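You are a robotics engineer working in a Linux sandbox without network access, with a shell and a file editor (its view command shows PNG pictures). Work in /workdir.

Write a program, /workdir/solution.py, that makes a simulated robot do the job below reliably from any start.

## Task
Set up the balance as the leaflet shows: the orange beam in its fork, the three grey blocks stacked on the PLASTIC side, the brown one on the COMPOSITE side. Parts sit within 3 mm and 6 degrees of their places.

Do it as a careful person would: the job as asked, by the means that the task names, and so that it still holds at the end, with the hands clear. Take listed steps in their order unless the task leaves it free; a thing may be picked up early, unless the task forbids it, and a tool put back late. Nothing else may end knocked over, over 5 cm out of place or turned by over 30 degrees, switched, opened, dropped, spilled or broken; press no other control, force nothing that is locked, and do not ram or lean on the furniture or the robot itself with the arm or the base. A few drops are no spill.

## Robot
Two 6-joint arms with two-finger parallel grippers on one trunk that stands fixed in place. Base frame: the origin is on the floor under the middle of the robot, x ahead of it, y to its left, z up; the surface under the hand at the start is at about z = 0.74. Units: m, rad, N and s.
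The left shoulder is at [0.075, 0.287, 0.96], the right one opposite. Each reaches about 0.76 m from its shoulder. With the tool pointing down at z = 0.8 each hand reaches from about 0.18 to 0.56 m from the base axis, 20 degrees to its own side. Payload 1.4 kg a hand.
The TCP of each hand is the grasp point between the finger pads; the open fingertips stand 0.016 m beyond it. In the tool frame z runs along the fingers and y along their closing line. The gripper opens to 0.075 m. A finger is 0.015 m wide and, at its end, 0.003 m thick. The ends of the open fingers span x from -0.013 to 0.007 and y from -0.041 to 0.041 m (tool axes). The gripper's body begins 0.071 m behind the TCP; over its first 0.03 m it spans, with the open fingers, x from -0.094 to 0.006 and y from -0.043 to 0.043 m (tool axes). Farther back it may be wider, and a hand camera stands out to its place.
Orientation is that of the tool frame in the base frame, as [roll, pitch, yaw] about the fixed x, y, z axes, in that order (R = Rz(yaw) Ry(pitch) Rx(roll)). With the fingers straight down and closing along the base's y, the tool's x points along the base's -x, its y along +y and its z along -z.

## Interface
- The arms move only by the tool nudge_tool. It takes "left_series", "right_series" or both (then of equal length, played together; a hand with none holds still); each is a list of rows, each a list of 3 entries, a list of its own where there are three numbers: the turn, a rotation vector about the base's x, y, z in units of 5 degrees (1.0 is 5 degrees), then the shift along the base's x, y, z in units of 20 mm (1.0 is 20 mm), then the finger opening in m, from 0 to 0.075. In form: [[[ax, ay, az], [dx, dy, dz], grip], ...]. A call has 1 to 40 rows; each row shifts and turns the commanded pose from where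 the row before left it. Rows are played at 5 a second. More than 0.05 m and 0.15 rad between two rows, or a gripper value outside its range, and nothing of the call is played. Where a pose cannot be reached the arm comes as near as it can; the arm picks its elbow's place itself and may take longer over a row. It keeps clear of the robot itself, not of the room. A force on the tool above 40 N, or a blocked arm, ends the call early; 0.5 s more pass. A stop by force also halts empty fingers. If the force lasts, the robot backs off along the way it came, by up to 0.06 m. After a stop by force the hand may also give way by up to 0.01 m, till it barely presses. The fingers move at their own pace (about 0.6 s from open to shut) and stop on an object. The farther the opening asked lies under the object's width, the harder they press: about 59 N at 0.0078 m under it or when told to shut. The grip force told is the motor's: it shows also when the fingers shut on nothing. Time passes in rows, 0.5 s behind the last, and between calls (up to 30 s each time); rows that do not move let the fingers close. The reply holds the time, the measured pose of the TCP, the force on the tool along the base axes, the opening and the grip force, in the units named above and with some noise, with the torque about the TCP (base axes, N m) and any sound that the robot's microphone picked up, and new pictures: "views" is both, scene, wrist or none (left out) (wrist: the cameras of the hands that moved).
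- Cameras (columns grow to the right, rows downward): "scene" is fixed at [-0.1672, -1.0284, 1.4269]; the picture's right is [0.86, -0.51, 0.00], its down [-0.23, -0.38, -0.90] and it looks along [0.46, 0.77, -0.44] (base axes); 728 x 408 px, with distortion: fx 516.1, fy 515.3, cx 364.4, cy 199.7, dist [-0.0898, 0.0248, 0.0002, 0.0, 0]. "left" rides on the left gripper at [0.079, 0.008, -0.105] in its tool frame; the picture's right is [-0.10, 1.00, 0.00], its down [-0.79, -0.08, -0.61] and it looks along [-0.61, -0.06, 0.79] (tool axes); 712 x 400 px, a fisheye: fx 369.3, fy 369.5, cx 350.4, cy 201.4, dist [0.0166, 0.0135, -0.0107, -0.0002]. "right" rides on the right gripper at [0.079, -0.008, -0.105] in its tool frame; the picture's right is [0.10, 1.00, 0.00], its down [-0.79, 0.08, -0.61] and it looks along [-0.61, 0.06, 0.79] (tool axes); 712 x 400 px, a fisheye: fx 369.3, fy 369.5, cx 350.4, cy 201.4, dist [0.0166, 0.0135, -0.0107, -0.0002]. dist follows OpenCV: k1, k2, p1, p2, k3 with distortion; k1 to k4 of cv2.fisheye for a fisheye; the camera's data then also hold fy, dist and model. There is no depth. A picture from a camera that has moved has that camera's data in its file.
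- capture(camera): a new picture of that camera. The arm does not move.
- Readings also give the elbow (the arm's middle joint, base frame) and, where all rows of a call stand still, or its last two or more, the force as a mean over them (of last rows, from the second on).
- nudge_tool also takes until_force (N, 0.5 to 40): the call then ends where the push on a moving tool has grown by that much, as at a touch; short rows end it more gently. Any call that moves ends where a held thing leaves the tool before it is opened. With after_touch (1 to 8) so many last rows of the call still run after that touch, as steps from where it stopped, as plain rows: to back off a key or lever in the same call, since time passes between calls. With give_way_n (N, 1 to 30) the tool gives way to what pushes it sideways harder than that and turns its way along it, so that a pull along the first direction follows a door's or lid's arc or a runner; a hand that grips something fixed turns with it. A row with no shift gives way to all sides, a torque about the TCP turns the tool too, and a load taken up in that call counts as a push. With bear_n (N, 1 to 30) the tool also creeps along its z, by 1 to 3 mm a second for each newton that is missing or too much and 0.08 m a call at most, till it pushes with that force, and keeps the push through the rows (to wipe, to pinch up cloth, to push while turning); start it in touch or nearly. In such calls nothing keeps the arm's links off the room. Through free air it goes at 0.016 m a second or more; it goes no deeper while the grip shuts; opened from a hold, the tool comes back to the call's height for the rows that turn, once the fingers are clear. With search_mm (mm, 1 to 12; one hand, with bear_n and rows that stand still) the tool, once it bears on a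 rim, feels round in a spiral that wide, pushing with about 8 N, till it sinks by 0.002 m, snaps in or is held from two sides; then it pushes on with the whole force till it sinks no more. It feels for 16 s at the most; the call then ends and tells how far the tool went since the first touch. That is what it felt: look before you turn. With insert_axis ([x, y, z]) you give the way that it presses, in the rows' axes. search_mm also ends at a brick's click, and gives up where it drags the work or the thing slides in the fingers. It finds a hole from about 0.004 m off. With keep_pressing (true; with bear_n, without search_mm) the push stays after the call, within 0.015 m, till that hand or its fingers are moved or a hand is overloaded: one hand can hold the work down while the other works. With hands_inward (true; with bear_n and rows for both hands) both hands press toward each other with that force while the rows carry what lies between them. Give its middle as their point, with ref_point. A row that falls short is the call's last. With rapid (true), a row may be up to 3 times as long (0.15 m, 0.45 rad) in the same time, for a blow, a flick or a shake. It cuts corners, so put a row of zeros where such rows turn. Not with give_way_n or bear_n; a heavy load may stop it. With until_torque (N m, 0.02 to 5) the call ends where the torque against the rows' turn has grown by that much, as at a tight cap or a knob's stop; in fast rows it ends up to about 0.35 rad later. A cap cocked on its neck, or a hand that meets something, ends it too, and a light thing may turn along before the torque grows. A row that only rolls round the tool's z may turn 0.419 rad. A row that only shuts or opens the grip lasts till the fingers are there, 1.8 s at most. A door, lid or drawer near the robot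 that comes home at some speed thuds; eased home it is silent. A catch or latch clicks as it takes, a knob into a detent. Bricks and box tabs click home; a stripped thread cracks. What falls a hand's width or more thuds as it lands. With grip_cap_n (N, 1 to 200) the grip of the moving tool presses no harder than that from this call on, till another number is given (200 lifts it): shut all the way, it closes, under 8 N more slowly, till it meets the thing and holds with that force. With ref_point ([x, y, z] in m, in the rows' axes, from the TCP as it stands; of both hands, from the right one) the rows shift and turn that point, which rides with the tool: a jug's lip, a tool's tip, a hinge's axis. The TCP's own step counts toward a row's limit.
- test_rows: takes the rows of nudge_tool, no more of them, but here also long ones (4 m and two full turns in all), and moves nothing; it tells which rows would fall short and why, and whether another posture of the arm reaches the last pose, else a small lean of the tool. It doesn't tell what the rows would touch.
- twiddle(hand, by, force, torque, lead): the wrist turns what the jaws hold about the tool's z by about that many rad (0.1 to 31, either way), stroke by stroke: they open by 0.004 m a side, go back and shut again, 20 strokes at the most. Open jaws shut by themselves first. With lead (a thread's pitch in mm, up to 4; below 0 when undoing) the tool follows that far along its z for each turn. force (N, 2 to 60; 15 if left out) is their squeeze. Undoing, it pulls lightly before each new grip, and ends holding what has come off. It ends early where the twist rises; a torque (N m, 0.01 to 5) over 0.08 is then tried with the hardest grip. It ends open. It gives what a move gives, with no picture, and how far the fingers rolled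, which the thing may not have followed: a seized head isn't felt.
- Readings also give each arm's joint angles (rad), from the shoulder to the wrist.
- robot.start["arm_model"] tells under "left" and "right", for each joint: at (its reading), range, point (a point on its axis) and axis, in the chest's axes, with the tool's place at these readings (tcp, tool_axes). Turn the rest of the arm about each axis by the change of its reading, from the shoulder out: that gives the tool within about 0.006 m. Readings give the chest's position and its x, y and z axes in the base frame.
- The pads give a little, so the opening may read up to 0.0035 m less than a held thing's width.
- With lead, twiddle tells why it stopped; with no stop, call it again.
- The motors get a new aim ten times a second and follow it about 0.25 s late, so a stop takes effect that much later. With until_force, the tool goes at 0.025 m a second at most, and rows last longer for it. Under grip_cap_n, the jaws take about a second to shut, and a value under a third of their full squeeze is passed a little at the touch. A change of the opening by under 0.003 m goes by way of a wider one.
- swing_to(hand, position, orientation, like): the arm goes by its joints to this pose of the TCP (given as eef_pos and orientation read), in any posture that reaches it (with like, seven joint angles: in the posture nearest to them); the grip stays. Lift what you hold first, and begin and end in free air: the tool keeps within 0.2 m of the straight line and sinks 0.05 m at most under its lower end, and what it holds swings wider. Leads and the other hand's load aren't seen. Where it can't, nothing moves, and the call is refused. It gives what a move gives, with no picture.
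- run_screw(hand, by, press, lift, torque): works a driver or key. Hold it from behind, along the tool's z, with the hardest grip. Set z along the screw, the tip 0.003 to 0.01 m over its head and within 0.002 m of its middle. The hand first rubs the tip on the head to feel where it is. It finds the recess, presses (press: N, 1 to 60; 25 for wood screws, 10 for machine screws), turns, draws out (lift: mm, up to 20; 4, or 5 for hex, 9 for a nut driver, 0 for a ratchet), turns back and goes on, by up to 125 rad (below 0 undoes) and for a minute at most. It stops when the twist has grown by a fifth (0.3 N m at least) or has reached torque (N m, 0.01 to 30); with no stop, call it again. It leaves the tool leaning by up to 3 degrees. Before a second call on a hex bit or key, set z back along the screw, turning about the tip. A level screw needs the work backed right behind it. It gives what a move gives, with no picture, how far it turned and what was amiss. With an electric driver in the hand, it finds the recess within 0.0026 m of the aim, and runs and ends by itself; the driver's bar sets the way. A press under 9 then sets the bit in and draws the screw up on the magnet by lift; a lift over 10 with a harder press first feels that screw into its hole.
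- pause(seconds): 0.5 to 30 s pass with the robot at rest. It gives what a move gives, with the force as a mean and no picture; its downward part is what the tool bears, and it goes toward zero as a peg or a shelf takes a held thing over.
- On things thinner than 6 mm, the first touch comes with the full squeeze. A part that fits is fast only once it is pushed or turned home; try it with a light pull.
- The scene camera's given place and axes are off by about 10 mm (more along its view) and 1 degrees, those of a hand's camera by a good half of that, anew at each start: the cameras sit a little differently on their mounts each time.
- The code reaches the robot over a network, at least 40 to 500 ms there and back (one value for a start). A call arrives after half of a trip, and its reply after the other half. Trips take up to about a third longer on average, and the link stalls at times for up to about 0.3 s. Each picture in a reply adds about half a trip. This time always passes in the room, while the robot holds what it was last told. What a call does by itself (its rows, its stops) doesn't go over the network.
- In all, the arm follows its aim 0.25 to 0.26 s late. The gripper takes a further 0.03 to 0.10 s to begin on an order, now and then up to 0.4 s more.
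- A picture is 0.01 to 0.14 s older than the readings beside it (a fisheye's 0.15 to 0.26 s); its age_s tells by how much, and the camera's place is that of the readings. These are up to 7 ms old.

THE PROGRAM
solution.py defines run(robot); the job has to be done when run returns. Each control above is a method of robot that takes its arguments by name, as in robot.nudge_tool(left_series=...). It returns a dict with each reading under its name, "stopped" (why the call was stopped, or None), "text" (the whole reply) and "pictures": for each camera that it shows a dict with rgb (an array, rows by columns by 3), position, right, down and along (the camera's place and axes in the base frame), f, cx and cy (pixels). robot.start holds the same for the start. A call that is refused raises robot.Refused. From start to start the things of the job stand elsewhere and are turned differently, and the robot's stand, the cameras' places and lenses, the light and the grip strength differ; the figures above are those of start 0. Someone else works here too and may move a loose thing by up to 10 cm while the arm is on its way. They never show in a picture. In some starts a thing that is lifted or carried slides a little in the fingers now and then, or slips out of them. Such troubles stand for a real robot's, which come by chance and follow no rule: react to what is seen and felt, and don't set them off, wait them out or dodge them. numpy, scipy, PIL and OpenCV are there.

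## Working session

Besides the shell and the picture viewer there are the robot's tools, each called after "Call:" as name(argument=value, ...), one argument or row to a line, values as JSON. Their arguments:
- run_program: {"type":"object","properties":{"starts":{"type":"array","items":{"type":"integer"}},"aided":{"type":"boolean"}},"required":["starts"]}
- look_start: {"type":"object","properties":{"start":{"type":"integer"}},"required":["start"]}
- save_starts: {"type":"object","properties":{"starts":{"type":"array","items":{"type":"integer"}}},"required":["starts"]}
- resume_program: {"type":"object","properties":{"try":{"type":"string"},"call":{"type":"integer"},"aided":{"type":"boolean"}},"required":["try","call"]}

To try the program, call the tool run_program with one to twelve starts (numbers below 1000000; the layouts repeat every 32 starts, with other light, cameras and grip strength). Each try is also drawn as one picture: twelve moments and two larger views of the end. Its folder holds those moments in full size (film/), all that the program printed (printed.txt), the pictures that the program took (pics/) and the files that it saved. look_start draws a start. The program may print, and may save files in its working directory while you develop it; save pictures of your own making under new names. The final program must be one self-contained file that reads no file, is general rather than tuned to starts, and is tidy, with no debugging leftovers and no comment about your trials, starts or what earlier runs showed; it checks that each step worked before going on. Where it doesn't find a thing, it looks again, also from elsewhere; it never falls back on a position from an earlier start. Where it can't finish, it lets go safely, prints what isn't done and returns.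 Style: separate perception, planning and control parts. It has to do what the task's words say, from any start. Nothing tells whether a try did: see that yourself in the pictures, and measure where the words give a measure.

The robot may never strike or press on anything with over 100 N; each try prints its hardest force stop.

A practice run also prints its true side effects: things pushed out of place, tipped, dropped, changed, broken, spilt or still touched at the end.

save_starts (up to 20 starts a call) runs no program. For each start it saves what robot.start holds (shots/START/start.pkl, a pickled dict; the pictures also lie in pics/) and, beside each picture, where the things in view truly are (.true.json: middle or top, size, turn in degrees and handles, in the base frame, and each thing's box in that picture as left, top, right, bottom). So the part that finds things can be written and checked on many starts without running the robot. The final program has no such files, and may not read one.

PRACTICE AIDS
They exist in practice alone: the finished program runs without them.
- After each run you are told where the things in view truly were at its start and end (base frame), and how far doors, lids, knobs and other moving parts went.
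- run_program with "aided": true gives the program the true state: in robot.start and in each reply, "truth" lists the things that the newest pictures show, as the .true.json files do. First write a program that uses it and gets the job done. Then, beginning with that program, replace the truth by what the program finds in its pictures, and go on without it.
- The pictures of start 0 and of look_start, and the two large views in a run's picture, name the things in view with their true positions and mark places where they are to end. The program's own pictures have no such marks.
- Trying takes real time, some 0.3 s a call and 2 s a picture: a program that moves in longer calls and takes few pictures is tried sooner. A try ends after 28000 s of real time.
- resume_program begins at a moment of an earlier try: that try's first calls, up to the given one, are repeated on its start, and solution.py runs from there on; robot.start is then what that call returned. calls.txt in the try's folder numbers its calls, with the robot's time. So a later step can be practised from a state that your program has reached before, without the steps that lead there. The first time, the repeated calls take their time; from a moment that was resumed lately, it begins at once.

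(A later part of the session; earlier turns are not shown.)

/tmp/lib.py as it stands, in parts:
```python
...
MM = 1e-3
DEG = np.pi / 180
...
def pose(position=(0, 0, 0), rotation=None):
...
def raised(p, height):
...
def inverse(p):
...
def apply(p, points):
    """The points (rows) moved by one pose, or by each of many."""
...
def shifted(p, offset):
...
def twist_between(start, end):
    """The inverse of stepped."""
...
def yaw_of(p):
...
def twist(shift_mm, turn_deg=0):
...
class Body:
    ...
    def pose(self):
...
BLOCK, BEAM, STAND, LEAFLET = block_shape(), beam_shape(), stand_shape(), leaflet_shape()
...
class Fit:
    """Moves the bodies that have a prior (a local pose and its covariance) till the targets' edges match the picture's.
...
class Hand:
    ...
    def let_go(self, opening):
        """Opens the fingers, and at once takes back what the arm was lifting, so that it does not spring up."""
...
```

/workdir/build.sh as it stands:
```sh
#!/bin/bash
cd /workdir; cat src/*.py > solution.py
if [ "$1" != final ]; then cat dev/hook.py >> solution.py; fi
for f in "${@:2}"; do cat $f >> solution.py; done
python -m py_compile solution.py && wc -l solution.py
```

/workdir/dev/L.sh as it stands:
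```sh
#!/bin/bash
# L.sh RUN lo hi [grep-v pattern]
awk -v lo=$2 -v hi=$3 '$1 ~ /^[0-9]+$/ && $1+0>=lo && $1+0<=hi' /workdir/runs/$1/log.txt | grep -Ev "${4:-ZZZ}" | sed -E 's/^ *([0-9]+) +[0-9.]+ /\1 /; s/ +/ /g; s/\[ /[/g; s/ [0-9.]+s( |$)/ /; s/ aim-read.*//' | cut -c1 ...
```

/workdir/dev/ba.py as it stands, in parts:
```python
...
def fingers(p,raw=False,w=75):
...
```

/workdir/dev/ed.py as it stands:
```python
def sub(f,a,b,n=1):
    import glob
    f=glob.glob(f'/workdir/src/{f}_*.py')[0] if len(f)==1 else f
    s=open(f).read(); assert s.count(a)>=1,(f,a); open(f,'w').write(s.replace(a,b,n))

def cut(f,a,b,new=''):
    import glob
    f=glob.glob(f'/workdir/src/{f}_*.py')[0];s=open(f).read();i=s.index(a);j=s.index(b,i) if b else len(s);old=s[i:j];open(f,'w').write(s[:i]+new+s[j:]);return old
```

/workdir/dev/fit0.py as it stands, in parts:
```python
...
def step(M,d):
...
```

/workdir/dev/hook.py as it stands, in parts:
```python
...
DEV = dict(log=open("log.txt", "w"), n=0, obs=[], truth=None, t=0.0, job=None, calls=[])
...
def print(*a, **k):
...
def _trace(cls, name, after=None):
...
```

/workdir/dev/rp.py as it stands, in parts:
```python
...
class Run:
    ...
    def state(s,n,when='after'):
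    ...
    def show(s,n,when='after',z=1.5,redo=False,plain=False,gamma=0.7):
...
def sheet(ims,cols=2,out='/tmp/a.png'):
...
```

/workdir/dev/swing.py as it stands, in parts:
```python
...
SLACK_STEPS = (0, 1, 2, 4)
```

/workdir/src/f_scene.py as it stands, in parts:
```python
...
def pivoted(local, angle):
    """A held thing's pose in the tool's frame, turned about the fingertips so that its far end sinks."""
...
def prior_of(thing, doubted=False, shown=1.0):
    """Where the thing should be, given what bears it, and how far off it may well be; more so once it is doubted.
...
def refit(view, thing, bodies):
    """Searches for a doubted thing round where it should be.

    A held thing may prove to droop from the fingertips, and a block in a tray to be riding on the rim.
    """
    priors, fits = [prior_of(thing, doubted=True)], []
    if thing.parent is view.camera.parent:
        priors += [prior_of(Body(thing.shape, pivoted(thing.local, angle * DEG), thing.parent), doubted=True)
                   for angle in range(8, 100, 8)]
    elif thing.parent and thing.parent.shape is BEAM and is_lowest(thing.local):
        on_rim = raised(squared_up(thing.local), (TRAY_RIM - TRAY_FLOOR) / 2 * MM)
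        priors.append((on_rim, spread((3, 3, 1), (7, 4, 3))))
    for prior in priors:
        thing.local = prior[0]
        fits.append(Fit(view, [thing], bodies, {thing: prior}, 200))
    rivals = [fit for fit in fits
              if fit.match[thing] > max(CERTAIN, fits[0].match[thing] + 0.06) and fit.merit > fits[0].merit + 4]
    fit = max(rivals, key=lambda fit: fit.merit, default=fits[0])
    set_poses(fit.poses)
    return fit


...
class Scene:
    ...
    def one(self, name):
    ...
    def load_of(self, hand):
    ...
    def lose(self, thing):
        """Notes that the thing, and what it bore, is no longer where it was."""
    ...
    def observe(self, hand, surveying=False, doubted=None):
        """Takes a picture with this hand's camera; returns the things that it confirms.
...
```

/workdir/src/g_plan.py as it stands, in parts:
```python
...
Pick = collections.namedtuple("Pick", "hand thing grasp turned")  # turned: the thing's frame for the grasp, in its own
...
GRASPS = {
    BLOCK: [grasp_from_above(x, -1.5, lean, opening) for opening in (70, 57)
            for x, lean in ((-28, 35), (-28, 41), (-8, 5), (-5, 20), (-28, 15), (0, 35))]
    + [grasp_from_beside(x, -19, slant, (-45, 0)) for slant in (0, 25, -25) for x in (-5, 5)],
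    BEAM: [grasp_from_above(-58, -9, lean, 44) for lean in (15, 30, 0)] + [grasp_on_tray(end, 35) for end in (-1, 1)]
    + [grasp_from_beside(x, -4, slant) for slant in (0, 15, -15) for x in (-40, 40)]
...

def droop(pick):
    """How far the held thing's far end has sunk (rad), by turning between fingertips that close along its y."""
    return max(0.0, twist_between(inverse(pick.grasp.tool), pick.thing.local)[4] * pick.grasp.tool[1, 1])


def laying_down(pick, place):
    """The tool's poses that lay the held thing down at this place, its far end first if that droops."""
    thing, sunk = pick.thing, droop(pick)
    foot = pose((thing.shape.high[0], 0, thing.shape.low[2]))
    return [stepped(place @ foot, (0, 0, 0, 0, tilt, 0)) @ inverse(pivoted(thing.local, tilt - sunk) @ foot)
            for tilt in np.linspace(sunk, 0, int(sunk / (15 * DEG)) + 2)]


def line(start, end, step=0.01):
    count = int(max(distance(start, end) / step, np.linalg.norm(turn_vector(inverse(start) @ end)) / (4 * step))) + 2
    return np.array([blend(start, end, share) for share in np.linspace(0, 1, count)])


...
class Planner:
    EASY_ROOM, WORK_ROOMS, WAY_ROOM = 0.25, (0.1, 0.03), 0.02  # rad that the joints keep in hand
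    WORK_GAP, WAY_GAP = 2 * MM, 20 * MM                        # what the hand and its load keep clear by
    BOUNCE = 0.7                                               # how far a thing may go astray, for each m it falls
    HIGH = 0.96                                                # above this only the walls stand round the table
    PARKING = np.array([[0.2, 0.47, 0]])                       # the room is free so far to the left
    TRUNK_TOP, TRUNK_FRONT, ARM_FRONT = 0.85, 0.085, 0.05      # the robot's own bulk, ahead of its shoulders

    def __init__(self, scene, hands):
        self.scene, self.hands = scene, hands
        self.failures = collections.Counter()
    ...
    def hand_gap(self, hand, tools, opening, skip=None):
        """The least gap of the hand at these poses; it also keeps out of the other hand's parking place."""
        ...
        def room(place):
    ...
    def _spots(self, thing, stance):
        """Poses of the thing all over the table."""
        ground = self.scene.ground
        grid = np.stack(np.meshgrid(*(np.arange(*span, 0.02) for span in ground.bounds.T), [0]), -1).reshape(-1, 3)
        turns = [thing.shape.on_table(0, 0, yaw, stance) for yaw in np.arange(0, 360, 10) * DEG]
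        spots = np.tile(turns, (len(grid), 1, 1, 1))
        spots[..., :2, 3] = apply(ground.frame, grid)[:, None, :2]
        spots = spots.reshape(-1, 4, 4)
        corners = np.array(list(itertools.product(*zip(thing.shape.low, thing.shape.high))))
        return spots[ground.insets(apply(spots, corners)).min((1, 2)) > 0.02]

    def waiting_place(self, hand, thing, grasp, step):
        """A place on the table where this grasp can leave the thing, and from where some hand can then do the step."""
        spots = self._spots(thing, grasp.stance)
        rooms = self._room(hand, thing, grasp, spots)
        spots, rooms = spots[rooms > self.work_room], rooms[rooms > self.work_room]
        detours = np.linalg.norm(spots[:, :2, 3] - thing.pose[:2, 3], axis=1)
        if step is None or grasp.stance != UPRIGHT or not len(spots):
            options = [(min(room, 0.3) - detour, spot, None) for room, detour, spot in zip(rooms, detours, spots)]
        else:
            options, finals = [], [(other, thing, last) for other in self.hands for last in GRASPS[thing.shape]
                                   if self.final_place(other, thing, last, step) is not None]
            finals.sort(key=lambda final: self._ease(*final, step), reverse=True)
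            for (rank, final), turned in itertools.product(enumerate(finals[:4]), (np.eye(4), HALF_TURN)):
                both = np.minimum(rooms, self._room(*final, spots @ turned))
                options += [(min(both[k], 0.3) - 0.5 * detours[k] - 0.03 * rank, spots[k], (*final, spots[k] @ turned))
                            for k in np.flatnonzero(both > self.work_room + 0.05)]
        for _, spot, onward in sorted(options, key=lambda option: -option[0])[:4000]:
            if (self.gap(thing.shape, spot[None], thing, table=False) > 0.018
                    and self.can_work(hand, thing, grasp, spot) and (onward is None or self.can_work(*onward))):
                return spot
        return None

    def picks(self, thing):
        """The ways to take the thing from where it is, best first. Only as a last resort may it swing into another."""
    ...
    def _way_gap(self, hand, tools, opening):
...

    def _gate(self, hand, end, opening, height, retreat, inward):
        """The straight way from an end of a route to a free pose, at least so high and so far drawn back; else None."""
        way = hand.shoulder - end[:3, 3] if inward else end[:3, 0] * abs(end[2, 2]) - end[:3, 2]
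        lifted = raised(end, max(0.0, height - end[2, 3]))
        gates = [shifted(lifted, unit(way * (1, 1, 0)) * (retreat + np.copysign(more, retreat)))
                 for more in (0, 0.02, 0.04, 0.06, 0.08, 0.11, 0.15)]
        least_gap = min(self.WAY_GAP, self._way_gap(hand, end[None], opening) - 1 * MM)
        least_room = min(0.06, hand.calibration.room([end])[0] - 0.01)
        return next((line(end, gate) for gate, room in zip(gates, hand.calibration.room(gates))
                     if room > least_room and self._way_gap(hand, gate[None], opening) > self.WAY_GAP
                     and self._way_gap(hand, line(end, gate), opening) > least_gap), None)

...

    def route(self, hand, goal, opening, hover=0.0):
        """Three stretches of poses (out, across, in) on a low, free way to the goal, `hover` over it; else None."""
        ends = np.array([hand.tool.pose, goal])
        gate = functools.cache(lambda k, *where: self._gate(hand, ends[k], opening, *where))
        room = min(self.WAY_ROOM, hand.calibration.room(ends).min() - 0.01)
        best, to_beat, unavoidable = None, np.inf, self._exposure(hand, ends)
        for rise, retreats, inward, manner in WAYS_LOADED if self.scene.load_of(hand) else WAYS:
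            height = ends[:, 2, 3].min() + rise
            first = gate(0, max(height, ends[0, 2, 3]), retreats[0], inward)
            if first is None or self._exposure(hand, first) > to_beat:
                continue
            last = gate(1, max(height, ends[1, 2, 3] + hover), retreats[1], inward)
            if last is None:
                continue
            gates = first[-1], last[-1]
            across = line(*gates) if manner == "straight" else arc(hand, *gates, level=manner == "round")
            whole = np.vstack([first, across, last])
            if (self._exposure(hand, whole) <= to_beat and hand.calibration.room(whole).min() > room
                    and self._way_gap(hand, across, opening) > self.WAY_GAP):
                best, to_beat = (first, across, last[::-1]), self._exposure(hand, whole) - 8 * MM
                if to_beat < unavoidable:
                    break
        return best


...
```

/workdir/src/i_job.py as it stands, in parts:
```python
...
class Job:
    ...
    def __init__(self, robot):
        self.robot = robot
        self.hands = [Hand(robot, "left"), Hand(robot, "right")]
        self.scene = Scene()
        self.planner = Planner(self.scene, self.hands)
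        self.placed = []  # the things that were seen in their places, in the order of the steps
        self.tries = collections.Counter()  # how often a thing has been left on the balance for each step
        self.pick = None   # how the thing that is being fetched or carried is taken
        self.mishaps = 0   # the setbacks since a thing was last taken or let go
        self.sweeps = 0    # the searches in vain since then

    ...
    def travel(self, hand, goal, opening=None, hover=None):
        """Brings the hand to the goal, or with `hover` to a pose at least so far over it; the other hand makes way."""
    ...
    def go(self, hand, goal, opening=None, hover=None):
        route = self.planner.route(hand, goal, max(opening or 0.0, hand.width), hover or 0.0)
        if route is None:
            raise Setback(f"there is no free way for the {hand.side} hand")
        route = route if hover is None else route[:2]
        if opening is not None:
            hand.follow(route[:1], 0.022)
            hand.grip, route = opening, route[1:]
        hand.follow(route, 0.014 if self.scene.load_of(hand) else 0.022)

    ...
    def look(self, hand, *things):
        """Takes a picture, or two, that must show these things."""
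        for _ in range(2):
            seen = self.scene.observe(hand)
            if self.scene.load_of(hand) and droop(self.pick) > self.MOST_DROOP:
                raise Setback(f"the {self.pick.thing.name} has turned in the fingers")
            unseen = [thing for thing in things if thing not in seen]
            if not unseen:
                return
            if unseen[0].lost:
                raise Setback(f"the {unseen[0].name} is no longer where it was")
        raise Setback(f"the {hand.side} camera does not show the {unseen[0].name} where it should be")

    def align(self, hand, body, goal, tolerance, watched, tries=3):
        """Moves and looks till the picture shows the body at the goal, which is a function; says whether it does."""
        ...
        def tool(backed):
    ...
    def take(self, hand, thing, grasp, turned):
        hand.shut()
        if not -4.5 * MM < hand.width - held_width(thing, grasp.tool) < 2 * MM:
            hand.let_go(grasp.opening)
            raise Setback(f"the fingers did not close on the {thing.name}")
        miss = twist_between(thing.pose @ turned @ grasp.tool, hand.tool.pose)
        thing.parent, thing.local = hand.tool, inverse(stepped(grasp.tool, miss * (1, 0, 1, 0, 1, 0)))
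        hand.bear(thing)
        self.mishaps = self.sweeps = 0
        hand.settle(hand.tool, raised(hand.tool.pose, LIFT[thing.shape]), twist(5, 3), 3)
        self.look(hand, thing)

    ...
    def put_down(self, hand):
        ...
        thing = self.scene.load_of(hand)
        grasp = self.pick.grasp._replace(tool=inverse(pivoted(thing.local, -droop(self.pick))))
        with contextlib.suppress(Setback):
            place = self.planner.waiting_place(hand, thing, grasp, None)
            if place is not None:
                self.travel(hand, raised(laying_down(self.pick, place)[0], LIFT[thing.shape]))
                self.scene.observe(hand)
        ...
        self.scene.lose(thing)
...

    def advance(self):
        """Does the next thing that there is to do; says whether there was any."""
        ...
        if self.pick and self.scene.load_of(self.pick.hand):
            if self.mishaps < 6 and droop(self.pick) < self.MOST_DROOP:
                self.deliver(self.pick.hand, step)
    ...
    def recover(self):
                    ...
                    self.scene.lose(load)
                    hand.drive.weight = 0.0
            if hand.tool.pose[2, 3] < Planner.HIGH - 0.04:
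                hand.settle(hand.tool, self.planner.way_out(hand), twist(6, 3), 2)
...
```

View /tmp/a.png

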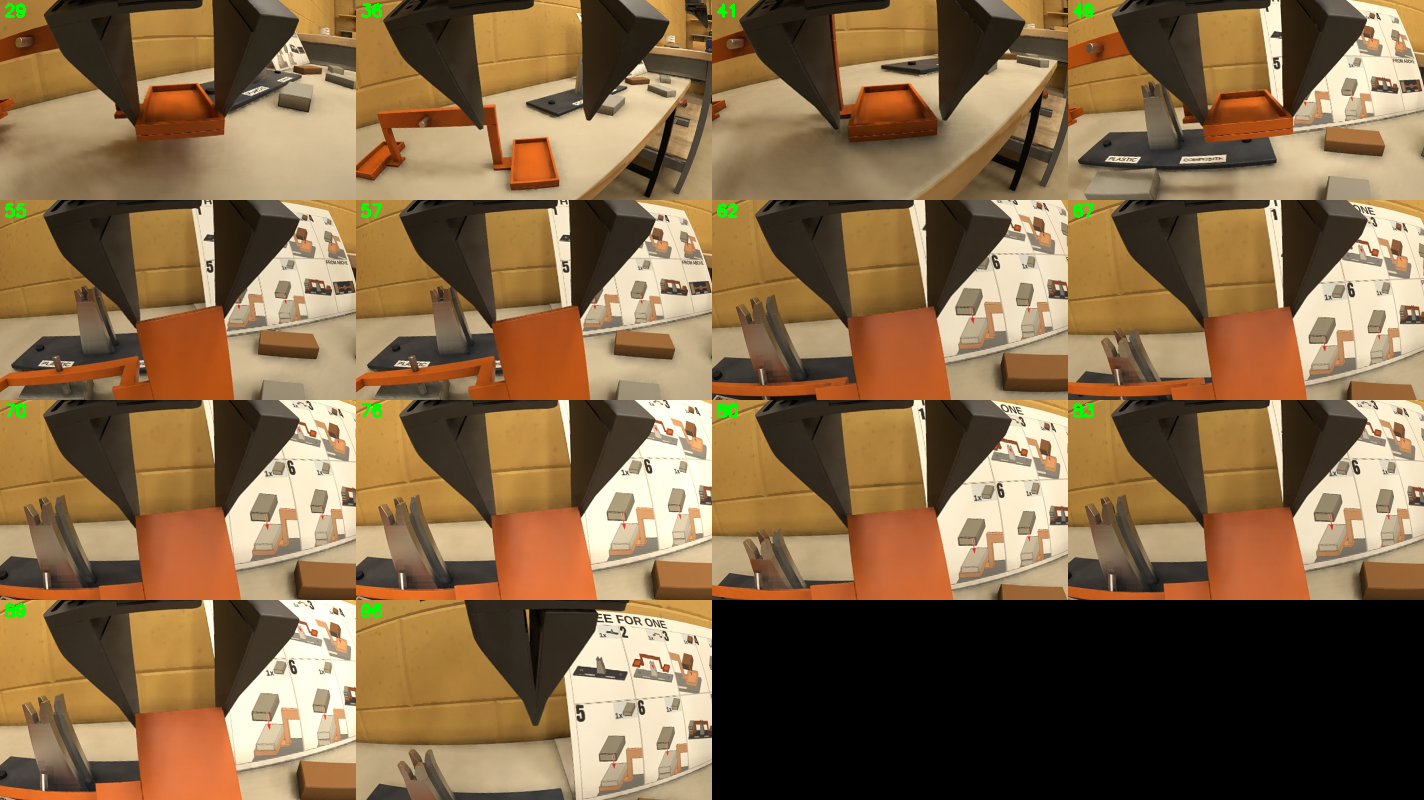

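```bash
cd /workdir/dev && export OMP_NUM_THREADS=1 && cat > sw5.py <<'E'
from rp import *
import time
np.set_printoptions(precision=1,suppress=True,linewidth=200)
def md(t): return np.r_[t[:3]*1e3,np.degrees(t[3:])]
R=Run('043_start236')
for n in (52,56,60,62,67):
    sc,h=R.state(n,'before'); t=sc.load_of(h); l0=t.local; out=[]
    for a in range(56,160,8):
        t.local=pivoted(l0,a*DEG); f=Fit(R.view,[t],sc.present+[h.tool],{t:prior_of(t,True)},200)
        out.append(f"{a}:{f.match[t]:.2f}/{f.seen[t]}>{-md(twist_between(inverse(l0),inverse(t.local)))[4]:.0f}")
    print(n,*out)
sc,h=R.state(101,'after'); J=R.job; P=J.planner; B=sc.one('beam')
for P.work_room in P.WORK_ROOMS:
    for p in P.picks(B):
        goal=B.pose@p.turned@shifted(p.grasp.tool,p.grasp.back); t0=time.time()
        r=P.route(p.hand,goal,p.grasp.opening,0.05); r0=P.route(p.hand,goal,p.grasp.opening,0.0)
        print(P.work_room,p.hand.side,[g is p.grasp for g in GRASPS[BEAM]].index(True),goal[:3,3]*1e3,'gap',round(P.hand_gap(p.hand,goal[None],p.grasp.opening)*1e3),'room',p.hand.calibration.room([goal,raised(goal,.05)])*100,r is not None,r0 is not None,P.waiting_place(*p[:3],None) is not None,round(time.time()-t0,1))
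print(h.side,h.tool.pose[:3,3]*1e3,P.hand_gap(h,h.tool.pose[None],0.05),h.calibration.room([h.tool.pose])*100,h.width)
sheet([R.show(99),R.show(101)])
E
python sw5.py
```

```text
52 56:0.27/274>64 64:0.25/275>69 72:0.25/273>70 80:0.16/276>80 88:0.13/266>84 96:0.12/275>91 104:0.16/231>105 112:0.21/196>116 120:1.00/233>105 128:0.69/239>103 136:0.24/187>127 144:0.20/142>140 152:0.17/137>149
56 56:0.32/278>60 64:0.26/277>69 72:0.26/276>70 80:0.16/276>81 88:0.16/277>81 96:0.13/261>97 104:0.17/234>99 112:0.21/196>114 120:1.00/230>105 128:0.68/236>103 136:0.22/196>128 144:0.14/173>136 152:0.11/172>141
60 56:0.26/258>46 64:0.22/275>69 72:0.28/285>74 80:0.26/270>79 88:0.22/294>82 96:0.10/259>98 104:0.16/239>101 112:1.00/231>105 120:0.84/226>105 128:0.41/199>113 136:0.48/213>123 144:0.49/208>123 152:0.26/152>147
62 56:0.26/245>45 64:0.23/257>66 72:0.17/256>71 80:0.12/269>75 88:0.13/213>87 96:0.27/192>98 104:0.26/197>98 112:0.25/187>98 120:0.24/153>112 128:0.36/170>126 136:0.59/142>131 144:0.45/146>130 152:0.40/155>143
67 56:0.26/260>44 64:0.16/297>58 72:0.07/297>66 80:0.26/256>88 88:0.26/246>89 96:0.19/262>85 104:0.28/162>113 112:0.73/171>121 120:0.28/163>113 128:0.37/173>126 136:0.50/172>127 144:0.57/197>141 152:0.40/154>142
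0.1 left 9 [552.7 223.8 827.3] gap 22 room [ 10.3 -10.5] False False True 6.3
0.03 left 9 [552.7 223.8 827.3] gap 22 room [ 10.3 -10.5] False False True 5.2
left [510.6 169.4 957.6] 0.03 [34.6] 0.0042
```

View /tmp/a.png

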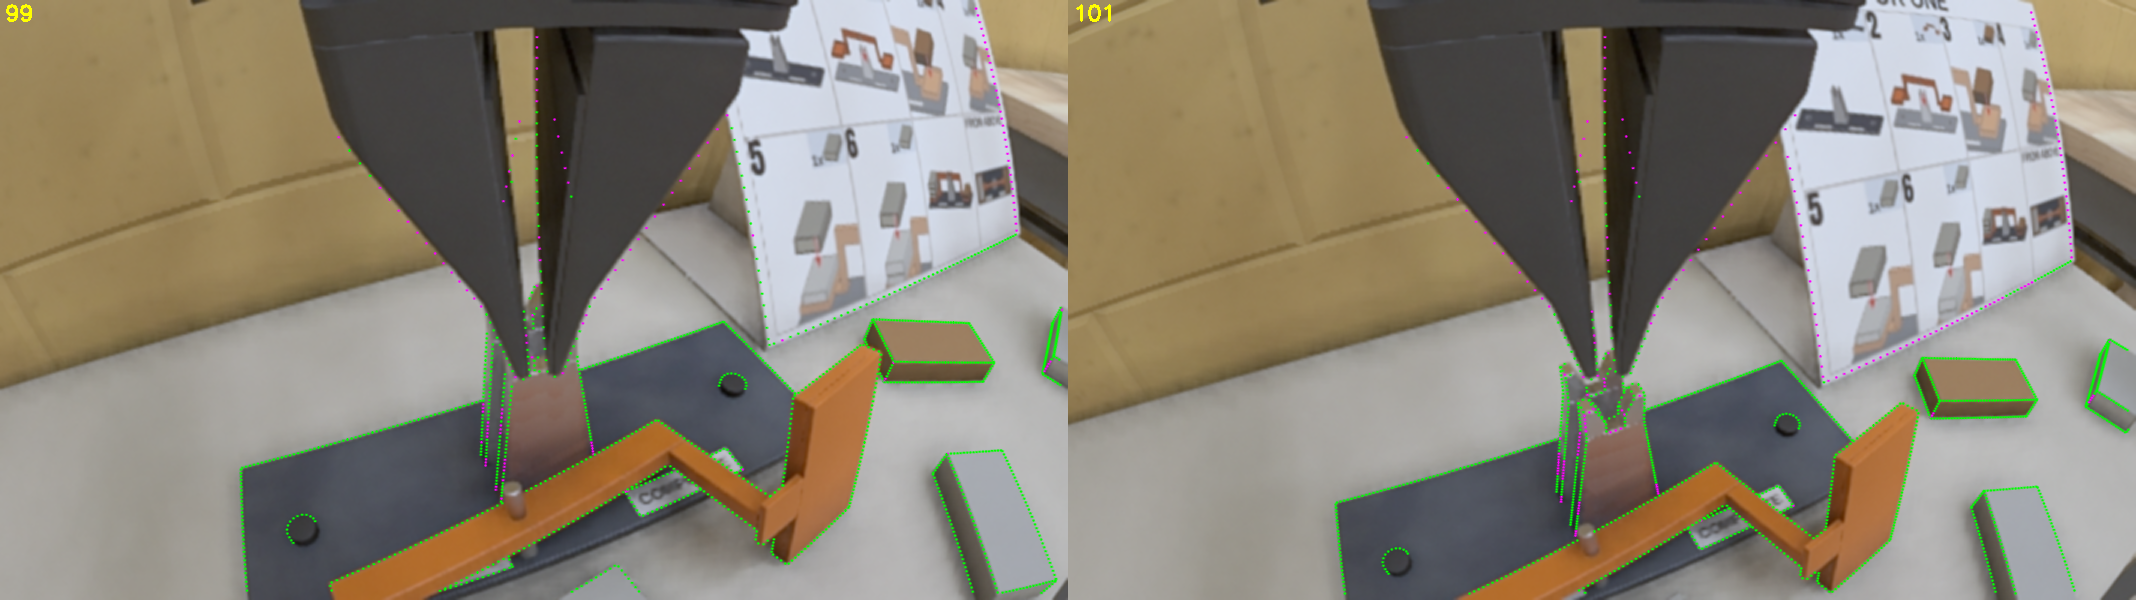

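```bash
cd /workdir && export OMP_NUM_THREADS=1 && python - <<'E'
import sys
sys.path.insert(0,'/workdir/dev')
from ed import *
sub('f','range(8, 100, 8)','range(6, 140, 6)')
cut('g','def droop(pick):','def line(start, end, step=0.01):','''def droop(pick):
    """How far the held thing's far end has sunk (rad), by turning between the fingertips."""
    return twist_between(inverse(pick.thing.local), pick.grasp.tool)[4]


def laying_down(pick, place):
    """The tool's poses that lay the held thing down at this place; one that droops turns back on its lowest corner."""
    holds = np.array([pivoted(pick.thing.local, -back) for back in np.linspace(0, droop(pick), 6)])
    tool = place @ inverse(holds[-1])
    corners = apply(tool @ holds, pick.thing.shape.corners)
    feet = corners[:, corners[0, :, 2].argmin(), :2]
    heights = corners[..., 2].min(1)
    return [shifted(tool, np.r_[feet[-1] - foot, heights[-1] - height]) for foot, height in zip(feet, heights)]


''')
sub('i','droop(self.pick) > self.MOST_DROOP','abs(droop(self.pick)) > self.MOST_DROOP')
sub('i','droop(self.pick) < self.MOST_DROOP','abs(droop(self.pick)) < self.MOST_DROOP')
E
cd dev; cat > sw6.py <<'E'
from rp import *
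import time
np.set_printoptions(precision=1,suppress=True,linewidth=200)
R=Run('043_start236')
sc,h=R.state(56,'before'); J=R.job; P=J.planner; B=sc.one('beam'); print(B in sc.observe(h))
pk=Pick(h,B,GRASPS[BEAM][4],np.eye(4)); print('droop',droop(pk)/DEG)
g=pk.grasp._replace(tool=inverse(pivoted(B.local,-droop(pk)))); pl=P.waiting_place(h,B,g,None); print(pl[:3,3]*1e3,yaw_of(pl)/DEG)
T=laying_down(pk,pl); print([t[:3,3]*1e3 for t in T]); print(P.route(h,raised(T[0],.035),h.width) is not None)
sc,h=R.state(101,'after'); J=R.job; P=J.planner; B=sc.one('beam')
p=next(P.picks(B)); goal=B.pose@p.turned@shifted(p.grasp.tool,p.grasp.back); t0=h.tool.local; b0=B.local; pl=P.waiting_place(*p[:3],None)
for P.WAY_GAP in (0.02,0.012,0.008,0.005):
    h.tool.local=t0; B.parent=None; B.local=b0
    a=[P.route(h,goal,p.grasp.opening,hv) is not None for hv in (0.05,0.02,0)]
    h.tool.local=b0@p.turned@p.grasp.tool; B.parent=h.tool; B.local=inverse(p.grasp.tool); h.tool.local=raised(h.tool.local,.035)
    print(P.WAY_GAP,a,P.route(h,raised(pl,.035)@p.grasp.tool,0.022,0.015) is not None)
E
python sw6.py
```

```text
True
droop 105.27009266950805
[460.3 170.9 812. ] -90.00000000000001
[array([524.2,  44.7, 842.3]), array([493.3,  40.9, 846.1]), array([463.4,  38.7, 850.5]), array([438.5,  38.3, 838.1]), array([421.9,  39.8, 810.5]), array([415.9,  42.9, 771.4])]
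True
0.02 [False, False, False] True
0.012 [True, True, True] True
0.008 [True, True, True] True
0.005 [True, True, True] True
```

```bash
cd /workdir && export OMP_NUM_THREADS=1 && python - <<'E'
import sys
sys.path.insert(0,'/workdir/dev')
from ed import *
# tighter way as a last resort
sub('g','''    WORK_GAP, WAY_GAP = 2 * MM, 20 * MM                        # what''','''    WORK_GAP, WAY_GAP, TIGHT_GAP = 2 * MM, 20 * MM, 10 * MM    # what''')
sub('g','def _gate(self, hand, end, opening, height, retreat, inward):','def _gate(self, hand, end, opening, gap, height, retreat, inward):')
sub('g','least_gap = min(self.WAY_GAP, self._way_gap','least_gap = min(gap, self._way_gap')
sub('g','self._way_gap(hand, gate[None], opening) > self.WAY_GAP','self._way_gap(hand, gate[None], opening) > gap')
sub('g','def route(self, hand, goal, opening, hover=0.0):','def route(self, hand, goal, opening, hover=0.0, gap=WAY_GAP):')
sub('g','self._gate(hand, ends[k], opening, *where)','self._gate(hand, ends[k], opening, gap, *where)')
sub('g','self._way_gap(hand, across, opening) > self.WAY_GAP','self._way_gap(hand, across, opening) > gap')
sub('i','''        route = self.planner.route(hand, goal, max(opening or 0.0, hand.width), hover or 0.0)
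''','''        plan = functools.partial(self.planner.route, hand, goal, max(opening or 0.0, hand.width), hover or 0.0)
        route = plan(Planner.WAY_GAP) or plan(Planner.TIGHT_GAP)
''')
# places as a generator
sub('g','''    def waiting_place(self, hand, thing, grasp, step):
        """A place on the table where this grasp can leave the thing, and from where some hand can then do the step."""
''','''    def _waiting_places(self, hand, thing, grasp, step):
''')
sub('g','''                return spot
        return None
''','''                yield spot

    def waiting_place(self, hand, thing, grasp, step):
        """A place on the table where this grasp can leave the thing, and from where some hand can then do the step."""
        return next(self._waiting_places(hand, thing, grasp, step), None)

    def resting_place(self, pick):
        """A place on the table where the held thing can be laid down, however it droops."""
        hand, thing, grasp, _ = pick
        level = grasp._replace(tool=inverse(pivoted(thing.local, -droop(pick))))
        return next((spot for spot in self._waiting_places(hand, thing, level, None)
                     if self._way_gap(hand, laying_down(pick, raised(spot, 5 * MM))[:1], hand.width) > 0), None)
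''')
sub('g','''    feet = corners[:, corners[0, :, 2].argmin(), :2]
    heights = corners[..., 2].min(1)
    return [shifted(tool, np.r_[feet[-1] - foot, heights[-1] - height]) for foot, height in zip(feet, heights)]
''','''    feet = np.c_[corners[:, corners[0, :, 2].argmin(), :2], corners[..., 2].min(1)]
    return np.array([shifted(tool, feet[-1] - foot) for foot in feet])
''')
cut('i','''        grasp = self.pick.grasp._replace(tool=inverse(pivoted''','''            if place is not None:
                self.travel(hand, raised(laying''','''        with contextlib.suppress(Setback):
            place = self.planner.resting_place(self.pick)
''')
sub('i','''        hand.let_go(grasp.opening)
        self.scene.lose(thing)
        self.pick = None
''','''        hand.let_go(self.pick.grasp.opening)
        self.scene.lose(thing)
        self.pick, self.mishaps = None, 0
''')
sub('i','''            if self.mishaps < 6 and abs(droop(self.pick)) < self.MOST_DROOP:
''','''            if self.holds_well():
''')
sub('i','''    def advance(self):''','''    def holds_well(self):
        """Whether it is worth going on with the thing as it sits in the fingers."""
        if self.mishaps > 1 and self.pick.thing not in self.scene.observe(self.pick.hand):
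            return False
        return self.mishaps < 6 and abs(droop(self.pick)) < self.MOST_DROOP

    def advance(self):''')
sub('i','''                    hand.drive.weight = 0.0
''','''                    hand.drive.weight, self.mishaps = 0.0, 0
''')
sub('i','# the setbacks since a thing was last taken or let go','# the setbacks since a thing last came into a hand or left it')
E
cat >> dev/hook.py <<'E'
_trace(Planner, "resting_place", lambda s, r, *a, **k: None if r is None else f"{r[:3, 3] * 1e3} {np.degrees(yaw_of(r)):.0f}")
E
cat >> dev/swing.py <<'E'
_take = Job.take
def _take_shallow(s, hand, thing, grasp, turned):
    if thing.shape is BLOCK and (thing.name, len(s.placed)) not in DEV.setdefault("slack", set()) and len(s.placed) in SLACK_STEPS:
        s.align(hand, hand.tool, lambda: raised(thing.pose @ turned @ grasp.tool, 8 * MM), twist((2, 2, 0.7), 2), [thing])
    return _take(s, hand, thing, grasp, turned)
Job.take = _take_shallow
E
./build.sh dev dev/swing.py; cat src/*.py | awk 'length>120'; cd dev; cat > sw6.py <<'E'
from rp import *
import time
np.set_printoptions(precision=1,suppress=True,linewidth=200)
R=Run('043_start236')
sc,h=R.state(56,'before'); J=R.job; P=J.planner; B=sc.one('beam'); print(B in sc.observe(h))
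pk=Pick(h,B,GRASPS[BEAM][4],np.eye(4)); print('droop',droop(pk)/DEG)
t0=time.time(); pl=P.resting_place(pk); print(pl[:3,3]*1e3,yaw_of(pl)/DEG,time.time()-t0)
T=laying_down(pk,pl); print([t[:3,3]*1e3 for t in T]); print(P.route(h,raised(T[0],.035),h.width) is not None)
E
python sw6.py
```

```text
2166 solution.py
True
droop 105.27009266950805
[460.3 170.9 812. ] -90.00000000000001 0.29268336296081543
[array([524.2,  44.7, 842.3]), array([493.3,  40.9, 846.1]), array([463.4,  38.7, 850.5]), array([438.5,  38.3, 838.1]), array([421.9,  39.8, 810.5]), array([415.9,  42.9, 771.4])]
True
```

Call:
run_program(
  starts=[253,236,237,244],
  aided=true,
)

```text
start 253: the program ran to its end; ended at 762 s after 344 calls; force stops 0; side effects: none; picture: runs/044_start253/film.png
truly, at the start (base frame, m): orange beam middle [0.492, 0.458, 0.781], turned -15.0 degrees; plastic block middle [0.362, 0.005, 0.75], turned 2.0 degrees; plastic block middle [0.382, -0.313, 0.75], turned -125.0 degrees; plastic block middle [0.33, 0.176, 0.75], turned -38.0 degrees; composite block middle [0.41, -0.148, 0.75], turned -96.0 degrees; balance stand middle [0.477, 0.14, 0.796], turned -90.0 degrees; balance leaflet middle [0.596, -0.245, 0.873], turned -90.0 degrees
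truly, at the end (base frame, m): orange beam middle [0.477, 0.14, 0.807], turned -90.0 degrees; plastic block middle [0.477, 0.265, 0.8], turned 90.0 degrees; plastic block middle [0.476, 0.266, 0.82], turned 90.0 degrees; plastic block middle [0.477, 0.265, 0.78], turned -90.0 degrees; composite block middle [0.476, 0.015, 0.78], turned -90.0 degrees; vice jaw middle [0.083, -0.63, 0.95], slid to -0.0 (shut 0.0, open 0.08); balance leaflet middle [0.596, -0.245, 0.873], turned -90.0 degrees; vice screw bar middle [0.008, -0.63, 0.926], turned to -0.0 degrees (shut 0.0, open 200.0); balance stand middle [0.477, 0.14, 0.796], turned -90.0 degrees
truly, parts that move: vice jaw slides from 0 (shut) to 80 (open) mm: -0 at the start, -0 to -0 on the way, -0 at the end; vice screw bar turns from 0 (shut) to 200 (open) degrees: -0 at the start, -0 to -0 on the way, -0 at the end
Setback: the left arm was stopped (stopped in row 9 (left hand): the held thing left the tool; the commanded pose is now the measured one).
Setback: the beam has turned in the fingers.
Setback: the brown is no longer where it was.
Setback: the right arm was stopped (stopped in row 7 (right hand): the held thing left the tool; the commanded pose is now the measured one).
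calls 344 time 761.6 placed 5

start 236: the program ran to its end; ended at 872 s after 443 calls; force stops 0; side effects: none; picture: runs/044_start236/film.png
truly, at the start (base frame, m): orange beam middle [0.587, 0.474, 0.781], turned -124.0 degrees; plastic block middle [0.417, -0.063, 0.75], turned 61.0 degrees; plastic block middle [0.46, -0.289, 0.75], turned -163.0 degrees; plastic block middle [0.476, 0.171, 0.75], turned 10.0 degrees; composite block middle [0.536, -0.144, 0.75], turned 151.0 degrees; balance stand middle [0.577, 0.14, 0.796], turned -90.0 degrees; balance leaflet middle [0.696, -0.245, 0.873], turned -90.0 degrees
truly, at the end (base frame, m): orange beam middle [0.577, 0.14, 0.807], turned -90.0 degrees; plastic block middle [0.578, 0.265, 0.8], turned 90.0 degrees; plastic block middle [0.578, 0.265, 0.82], turned -90.0 degrees; plastic block middle [0.577, 0.266, 0.78], turned 90.0 degrees; composite block middle [0.576, 0.014, 0.78], turned 89.0 degrees; vice jaw middle [0.182, -0.63, 0.95], slid to -0.0 (shut 0.0, open 0.08); balance stand middle [0.577, 0.14, 0.796], turned -90.0 degrees
truly, parts that move: vice jaw slides from 0 (shut) to 80 (open) mm: -0 at the start, -0 to -0 on the way, -0 at the end; vice screw bar turns from 0 (shut) to 200 (open) degrees: -0 at the start, -0 to -0 on the way, -0 at the end
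Setback: the left camera does not show the beam where it should be.
Setback: the brown has turned in the fingers.
Setback: the grey is no longer where it was.
Setback: the grey has turned in the fingers.
calls 443 time 872.1 placed 5

start 237: the program ran to its end; ended at 719 s after 330 calls; force stops 0; side effects: none; picture: runs/044_start237/film.png
truly, at the start (base frame, m): orange beam middle [0.462, 0.349, 0.781], turned 170.0 degrees; plastic block middle [0.34, -0.147, 0.75], turned -142.0 degrees; plastic block middle [0.34, -0.409, 0.75], turned -65.0 degrees; plastic block middle [0.31, 0.151, 0.75], turned -165.0 degrees; composite block middle [0.34, -0.279, 0.75], turned 110.0 degrees; balance stand middle [0.477, 0.04, 0.796], turned -90.0 degrees; balance leaflet middle [0.571, -0.348, 0.873], turned -89.0 degrees
truly, at the end (base frame, m): orange beam middle [0.476, 0.04, 0.807], turned 90.0 degrees; plastic block middle [0.477, 0.165, 0.8], turned -90.0 degrees; plastic block middle [0.477, 0.165, 0.82], turned -89.0 degrees; plastic block middle [0.477, 0.164, 0.78], turned -90.0 degrees; composite block middle [0.476, -0.085, 0.78], turned -90.0 degrees; balance leaflet middle [0.571, -0.348, 0.873], turned -89.0 degrees; vice jaw middle [0.082, -0.73, 0.95], slid to -0.0 (shut 0.0, open 0.08); vice screw bar middle [0.008, -0.73, 0.926], turned to -0.0 degrees (shut 0.0, open 200.0)
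truly, parts that move: vice jaw slides from 0 (shut) to 80 (open) mm: -0 at the start, -0 to -0 on the way, -0 at the end; vice screw bar turns from 0 (shut) to 200 (open) degrees: -0 at the start, -0 to -0 on the way, -0 at the end
Setback: the beam has turned in the fingers.
Setback: the brown has turned in the fingers.
Setback: the brown is no longer where it was.
calls 330 time 718.6 placed 5

start 244: the program ran to its end; ended at 650 s after 301 calls; force stops 0; side effects: none; picture: runs/044_start244/film.png
truly, at the start (base frame, m): orange beam middle [0.723, 0.278, 0.781], turned 89.0 degrees; plastic block middle [0.499, -0.352, 0.75], turned -81.0 degrees; plastic block middle [0.51, -0.549, 0.75], turned -96.0 degrees; plastic block middle [0.482, -0.107, 0.75], turned -131.0 degrees; composite block middle [0.555, -0.438, 0.75], turned 76.0 degrees; balance stand middle [0.627, -0.06, 0.796], turned -90.0 degrees
truly, at the end (base frame, m): orange beam middle [0.627, -0.06, 0.807], turned 90.0 degrees; plastic block middle [0.627, 0.065, 0.8], turned -90.0 degrees; plastic block middle [0.627, 0.064, 0.82], turned -91.0 degrees; plastic block middle [0.627, 0.065, 0.78], turned -90.0 degrees; composite block middle [0.626, -0.185, 0.78], turned 89.0 degrees; vice jaw middle [0.232, -0.83, 0.95], slid to -0.0 (shut 0.0, open 0.08)
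truly, parts that move: vice jaw slides from 0 (shut) to 80 (open) mm: -0 at the start, -0 to -0 on the way, -0 at the end; vice screw bar turns from 0 (shut) to 200 (open) degrees: -0 at the start, -0 to -0 on the way, -0 at the end
calls 301 time 650.2 placed 5
```

```bash
cd /workdir && for r in runs/044*; do echo $r; grep -h INJECT $r/log.txt | awk '{printf "%s:%s:%.0f ", $1,$5,$9} END{print ""}'; done; dev/S.sh '044*'; for s in 236 237; do dev/L.sh 044_start$s 0 900 "move|route|recover|align|fetch" | grep -B2 -A9 -E "turned in|does not show" | cut -c1-190; done
```

```text
runs/044_start236
35:8:0 38:4:0 41:2:0 128:8:0 131:4:36 213:2:13 216:1:13 385:2:0 388:1:0 
runs/044_start237
34:8:1 37:4:7 40:2:20 98:8:0 101:4:7 104:2:7 184:2:0 187:1:0 275:2:-0 278:1:-0 
runs/044_start244
40:8:-0 43:4:-0 46:2:-0 83:8:1 86:4:1 89:2:2 132:2:0 135:1:0 251:2:0 254:1:0 
runs/044_start253
49:8:9 52:4:11 55:2:23 129:8:-0 132:4:-0 135:2:-0 205:2:0 208:1:0 293:2:-1 296:1:-1 
== 044_start236 151 looks:  18l4be 43 ! left camera does not show the beam. 50l5be_ 78l4be+ 105?be 108r0br 132 ! brown has turned in the fingers. 145r0br+ 179?be 182?br 185l0gr 192 ! grey is no longer where it was. 194l0gr 219 ! grey has turned in the fingers. 230l0gr+ 268?be 271?br 274?gr 277l0gr+ 304?be 307?br 310?gr 313l0gr+ 349?be 352?br 355?gr 358r0gr_ 396l0gr+ 433?be 436?br 439?gr
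== 044_start237 118 looks:  18l0be 41 ! beam has turned in the fingers. 50l0be+ 74?be 77r0br 110 ! brown has turned in the fingers. 116r0br 122 ! brown is no longer where it was. 124?be 127r0br+ 157?be 160?br 163l0gr+ 211?be 214?br 217?gr 220l0gr+ 245?be 248?br 251?gr 254r2gr_ 286l0gr+ 320?be 323?br 326?gr
== 044_start244 105 looks:  18l10be+ 59?be 62r0br+ 106?be 109?br 112l1gr+ 151?be 154?br 157?gr 160r0gr_ 181l0gr+ 217?be 220?br 223?gr 226r0gr_ 262l1gr+ 291?be 294?br 297?gr
== 044_start253 121 looks:  18l0be 27 ! left SLIP 33l0be 56 ! beam has turned in the fingers. 69l0be+ 97?be 100r0br 106 ! brown is no longer where it was. 108?be 111r2br 139 ! right SLIP 142?be 145l0br+ 179?be 182?br 185l0gr+ 225?be 228?br 231?gr 234l0gr+ 262?be 265?br 268?gr 271r0gr_ 304l0gr+ 334?be 337?br 340?gr
42 look l [0. 0. 0. -0. -0. -0.] st:0.74/512 gr:1.00/41 gr:0.93/86 be?:0.38/203 br:0.99/160 
43 look l [-0. 0. -0. -0. 0. 0.] st:0.74/512 gr:1.00/41 gr:0.92/86 be?:0.38/204 br:0.99/160 
43 PRINT Setback: the left camera does not show the beam where it should be.
47 look l [4.2 -2. 2.3 0.5 0.6 0.1] st:0.87/627 br:0.99/160 
47 review 0 placed 
47 search
50 look l [-1. -0.2 -0. -0.2 -0.4 0.2] st:0.90/407 gr:0.90/186 gr:0.80/160 br:1.00/186 gr:1.00/142 beASKEW:0.99/322 
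50 waiting_place [647.7 497.3 812. ] -100 
50 choose_pick left beam at [495. 154.8 781.5] grasp 5 turned 180 
53 look l [1.1 -2.2 -1.2 -0.2 1. -0.2] st:0.99/262 gr:0.98/66 beASKEW:1.00/136 
55 look l [0. 0.3 -0.5 0.3 -0.1 0.2] st:0.99/253 gr:0.88/64 beASKEW:1.00/122 
58 look l [-0. 0.6 -1. -0.6 0.3 -0.2] st:0.99/147 gr:1.00/70 beASKEW:1.00/100 
--
131 INJECTED cap 4 width 0.0439 droop 36.42533209096246
132 look r [-0.1 0. -0.1 -0. -0. -0. ] st:0.94/446 gr:0.95/186 br:0.95/75 be:0.97/294 | beam [-0.1 -0.9 0.6 0. -0.1 -0.3] inhand [5.2 0.2 -7.5 -0. -36.5 -0.1]
132 PRINT Setback: the brown has turned in the fingers.
135 look r [2. -0.7 1.8 -0. 0.1 -0.1] st:0.90/477 gr:0.96/156 br:0.96/76 be:0.99/374 | beam [-0.3 -0.4 0.3 0. -0. -0.1] inhand [5. 0.1 -7.3 -0.2 -36.6 0.1]
135 put_down right
135 resting_place [482.6 31.7 750. ] 80 
137 look r [-0.1 1.8 -3. -0. 0.6 0. ] st:0.97/258 br:0.97/76 be:0.99/295 | beam [0.1 -0.1 0.3 -0. -0. -0.1] inhand [5. 0. -7.3 -0.3 -36.8 0.2]
139 let_go 69.9 
141 search
145 look l [-0.4 -0.1 0.3 -0.2 0.2 -0.1] st:0.92/412 gr:1.00/186 gr:0.98/51 gr:0.92/142 be:0.95/382 br:1.00/160 | beam [-0.1 -0.4 0.7 0.1 0.2 0. ]
145 choose_pick right brown at [488.2 42.3 750. ] grasp 0 turned 0 
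149 look r [-0.3 0.2 0. 0. 0. 0. ] st:0.93/276 gr:0.97/186 be:0.97/319 br:1.00/142 | beam [-0.2 0.1 0.1 0. -0. -0.1]
--
217 look l [-0.2 0.1 -0.1 0. -0. -0. ] st:0.94/420 be:0.96/227 br:0.93/103 gr:0.99/78 | beam [0.1 -0. 0.3 0.1 3.9 0.3] inhand [-0. -1.4 -7.5 -1.8 -13.3 -0.7]
219 look l [1.6 -0.4 0.5 -0.2 0.1 0.2] st:0.97/277 be:0.99/209 gr:1.00/52 | beam [0. 0.6 -0.1 -0.2 3.9 0.2] load [-0.9 -0.3 17.5 0.5 11.1 0.3] inhand [3.4 -1.1 -10.4 -1.2 -24.1 -1. ]
219 PRINT Setback: the grey has turned in the fingers.
222 look l [1.4 -0. 0.7 -0. 0.1 0. ] st:0.99/275 be:0.98/262 gr:1.00/52 | beam [-0.1 0.2 0.1 0. 3.9 0.2] inhand [3.4 -1. -10.4 -1.2 -24.1 -1.1]
222 put_down left
222 resting_place [572.3 354.8 750. ] 0 
224 look l [-1.3 0.7 -0.8 -0.1 -0.1 -0.1] st:0.98/211 be:0.99/237 gr:0.98/52 | beam [-0.6 -0.3 0.5 -0.1 3.8 0.1] inhand [3.3 -1.1 -10.3 -1.2 -24. -1. ]
226 let_go 69.4 
227 search
230 look l [0.2 0.2 0.1 0.1 -0. 0.1] st:0.97/399 be:0.97/361 br:1.00/50 gr:0.88/138 | beam [0. 0.3 0.2 0. 3.8 0.1]
230 choose_pick left grey at [576.9 354.8 749.9] grasp 0 turned 0 
233 look l [0.5 -0.3 -0.6 -0.3 0.3 -0.1] st:0.99/321 be:1.00/264 gr:0.97/79 | beam [-0.5 -0.2 0.5 -0.2 4.1 0.3]
40 INJECTED cap 2 width 0.0095 droop 19.917610845087957
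41 look l [-0.2 0.2 -0. 0. -0. 0. ] st:0.96/350 gr:1.00/25 be:1.00/163 gr:0.99/126 inhand [3.2 0.1 1. -0.1 -19.9 0.2]
41 PRINT Setback: the beam has turned in the fingers.
42 put_down left
42 resting_place [359.1 149.2 812. ] -100 
44 look l [1.5 -0.5 0.6 -0.1 -0.1 -0.2] st:0.95/572 gr:1.00/116 be:1.00/163 gr:0.96/26 inhand [3.3 0.1 1.1 -0.1 -20. 0.1]
46 let_go 43.9 
47 search
50 look l [-1.8 1.4 -0.2 -0.2 -0.2 0.1] st:0.99/228 gr:0.85/79 gr:0.99/186 br:1.00/160 be:0.99/353 
50 choose_pick left beam at [358.5 140.2 812. ] grasp 0 turned 180 
53 look l [0.9 -0.9 -0.4 0.3 -0.1 -0.1] st:0.93/561 gr:0.99/186 gr:0.99/146 be:1.00/234 
55 look l [0.3 0.3 -0.2 -0.1 0. -0.1] st:0.98/446 gr:0.99/174 gr:0.89/133 be:1.00/260 
--
108 look r [2.3 -1.6 2.1 0.2 0.3 -0.3] st:0.98/403 br:0.65/68 be:0.99/318 | beam [-0.2 -0.7 0.2 -0. 0.1 0.1] load [-3.8 -1.2 24.5 0.2 5.5 0.1] inhand [1.4 -0.4 -7.3 1.7 -12.3 -0.3]
110 look r [-0.2 0.4 0.2 -0.1 -0. -0.1] st:0.98/382 br:0.71/73 be:1.00/294 | beam [-0.3 -0.3 -0.2 -0.1 0.2 0.3] load [-10.9 -0.6 22.7 0.9 3.4 -2.3] inhand [-7.8 -0.9 -4.2 0.7 -16. -2. ]
110 PRINT Setback: the brown has turned in the fingers.
113 look r [0.5 0.2 0.1 0. 0.2 0. ] st:0.95/351 be:0.99/345 | beam [-0.2 -0.6 0.2 -0.1 0.1 0.2]
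113 neat 0 True 0.0 [-0.2 -0.6 0.2 -0.1 0.1 0.2] 0.99/345 ([0.477, 0.04, 0.807], 90.0)
113 neat 0 True 0.0 [-0.2 -0.6 0.2 -0.1 0.1 0.2] 0.99/345 ([0.477, 0.04, 0.807], 90.0)
113 review 1 placed be[-0.2 -0.6 0.2 -0.1 0.1 0.2] 
113 search
116 look r [0.3 1. -0.9 0.3 -0.2 0.2] st:0.93/375 gr:0.98/142 be:1.00/364 br:1.00/102 | beam [-0.5 -0.3 -0. 0. 0.1 0.1]
116 choose_pick right brown at [340.7 -29.2 750. ] grasp 0 turned 166 
119 look r [1. -0.2 2.2 0.2 0. 0.1] st:0.92/315 gr:0.95/142 gr:0.99/160 be:0.98/393 br:1.00/118 | beam [-0.4 -1. 0.3 -0.2 0.1 0. ]
122 look r [-0.8 -1. 0.9 -0.2 -0.1 -0.2] st:0.96/236 gr:1.00/41 gr:1.00/100 gr:0.87/142 be:0.98/299 br:0.99/186 | beam [-0.4 -0.6 -0.1 -0.2 0.2 0.3]
```

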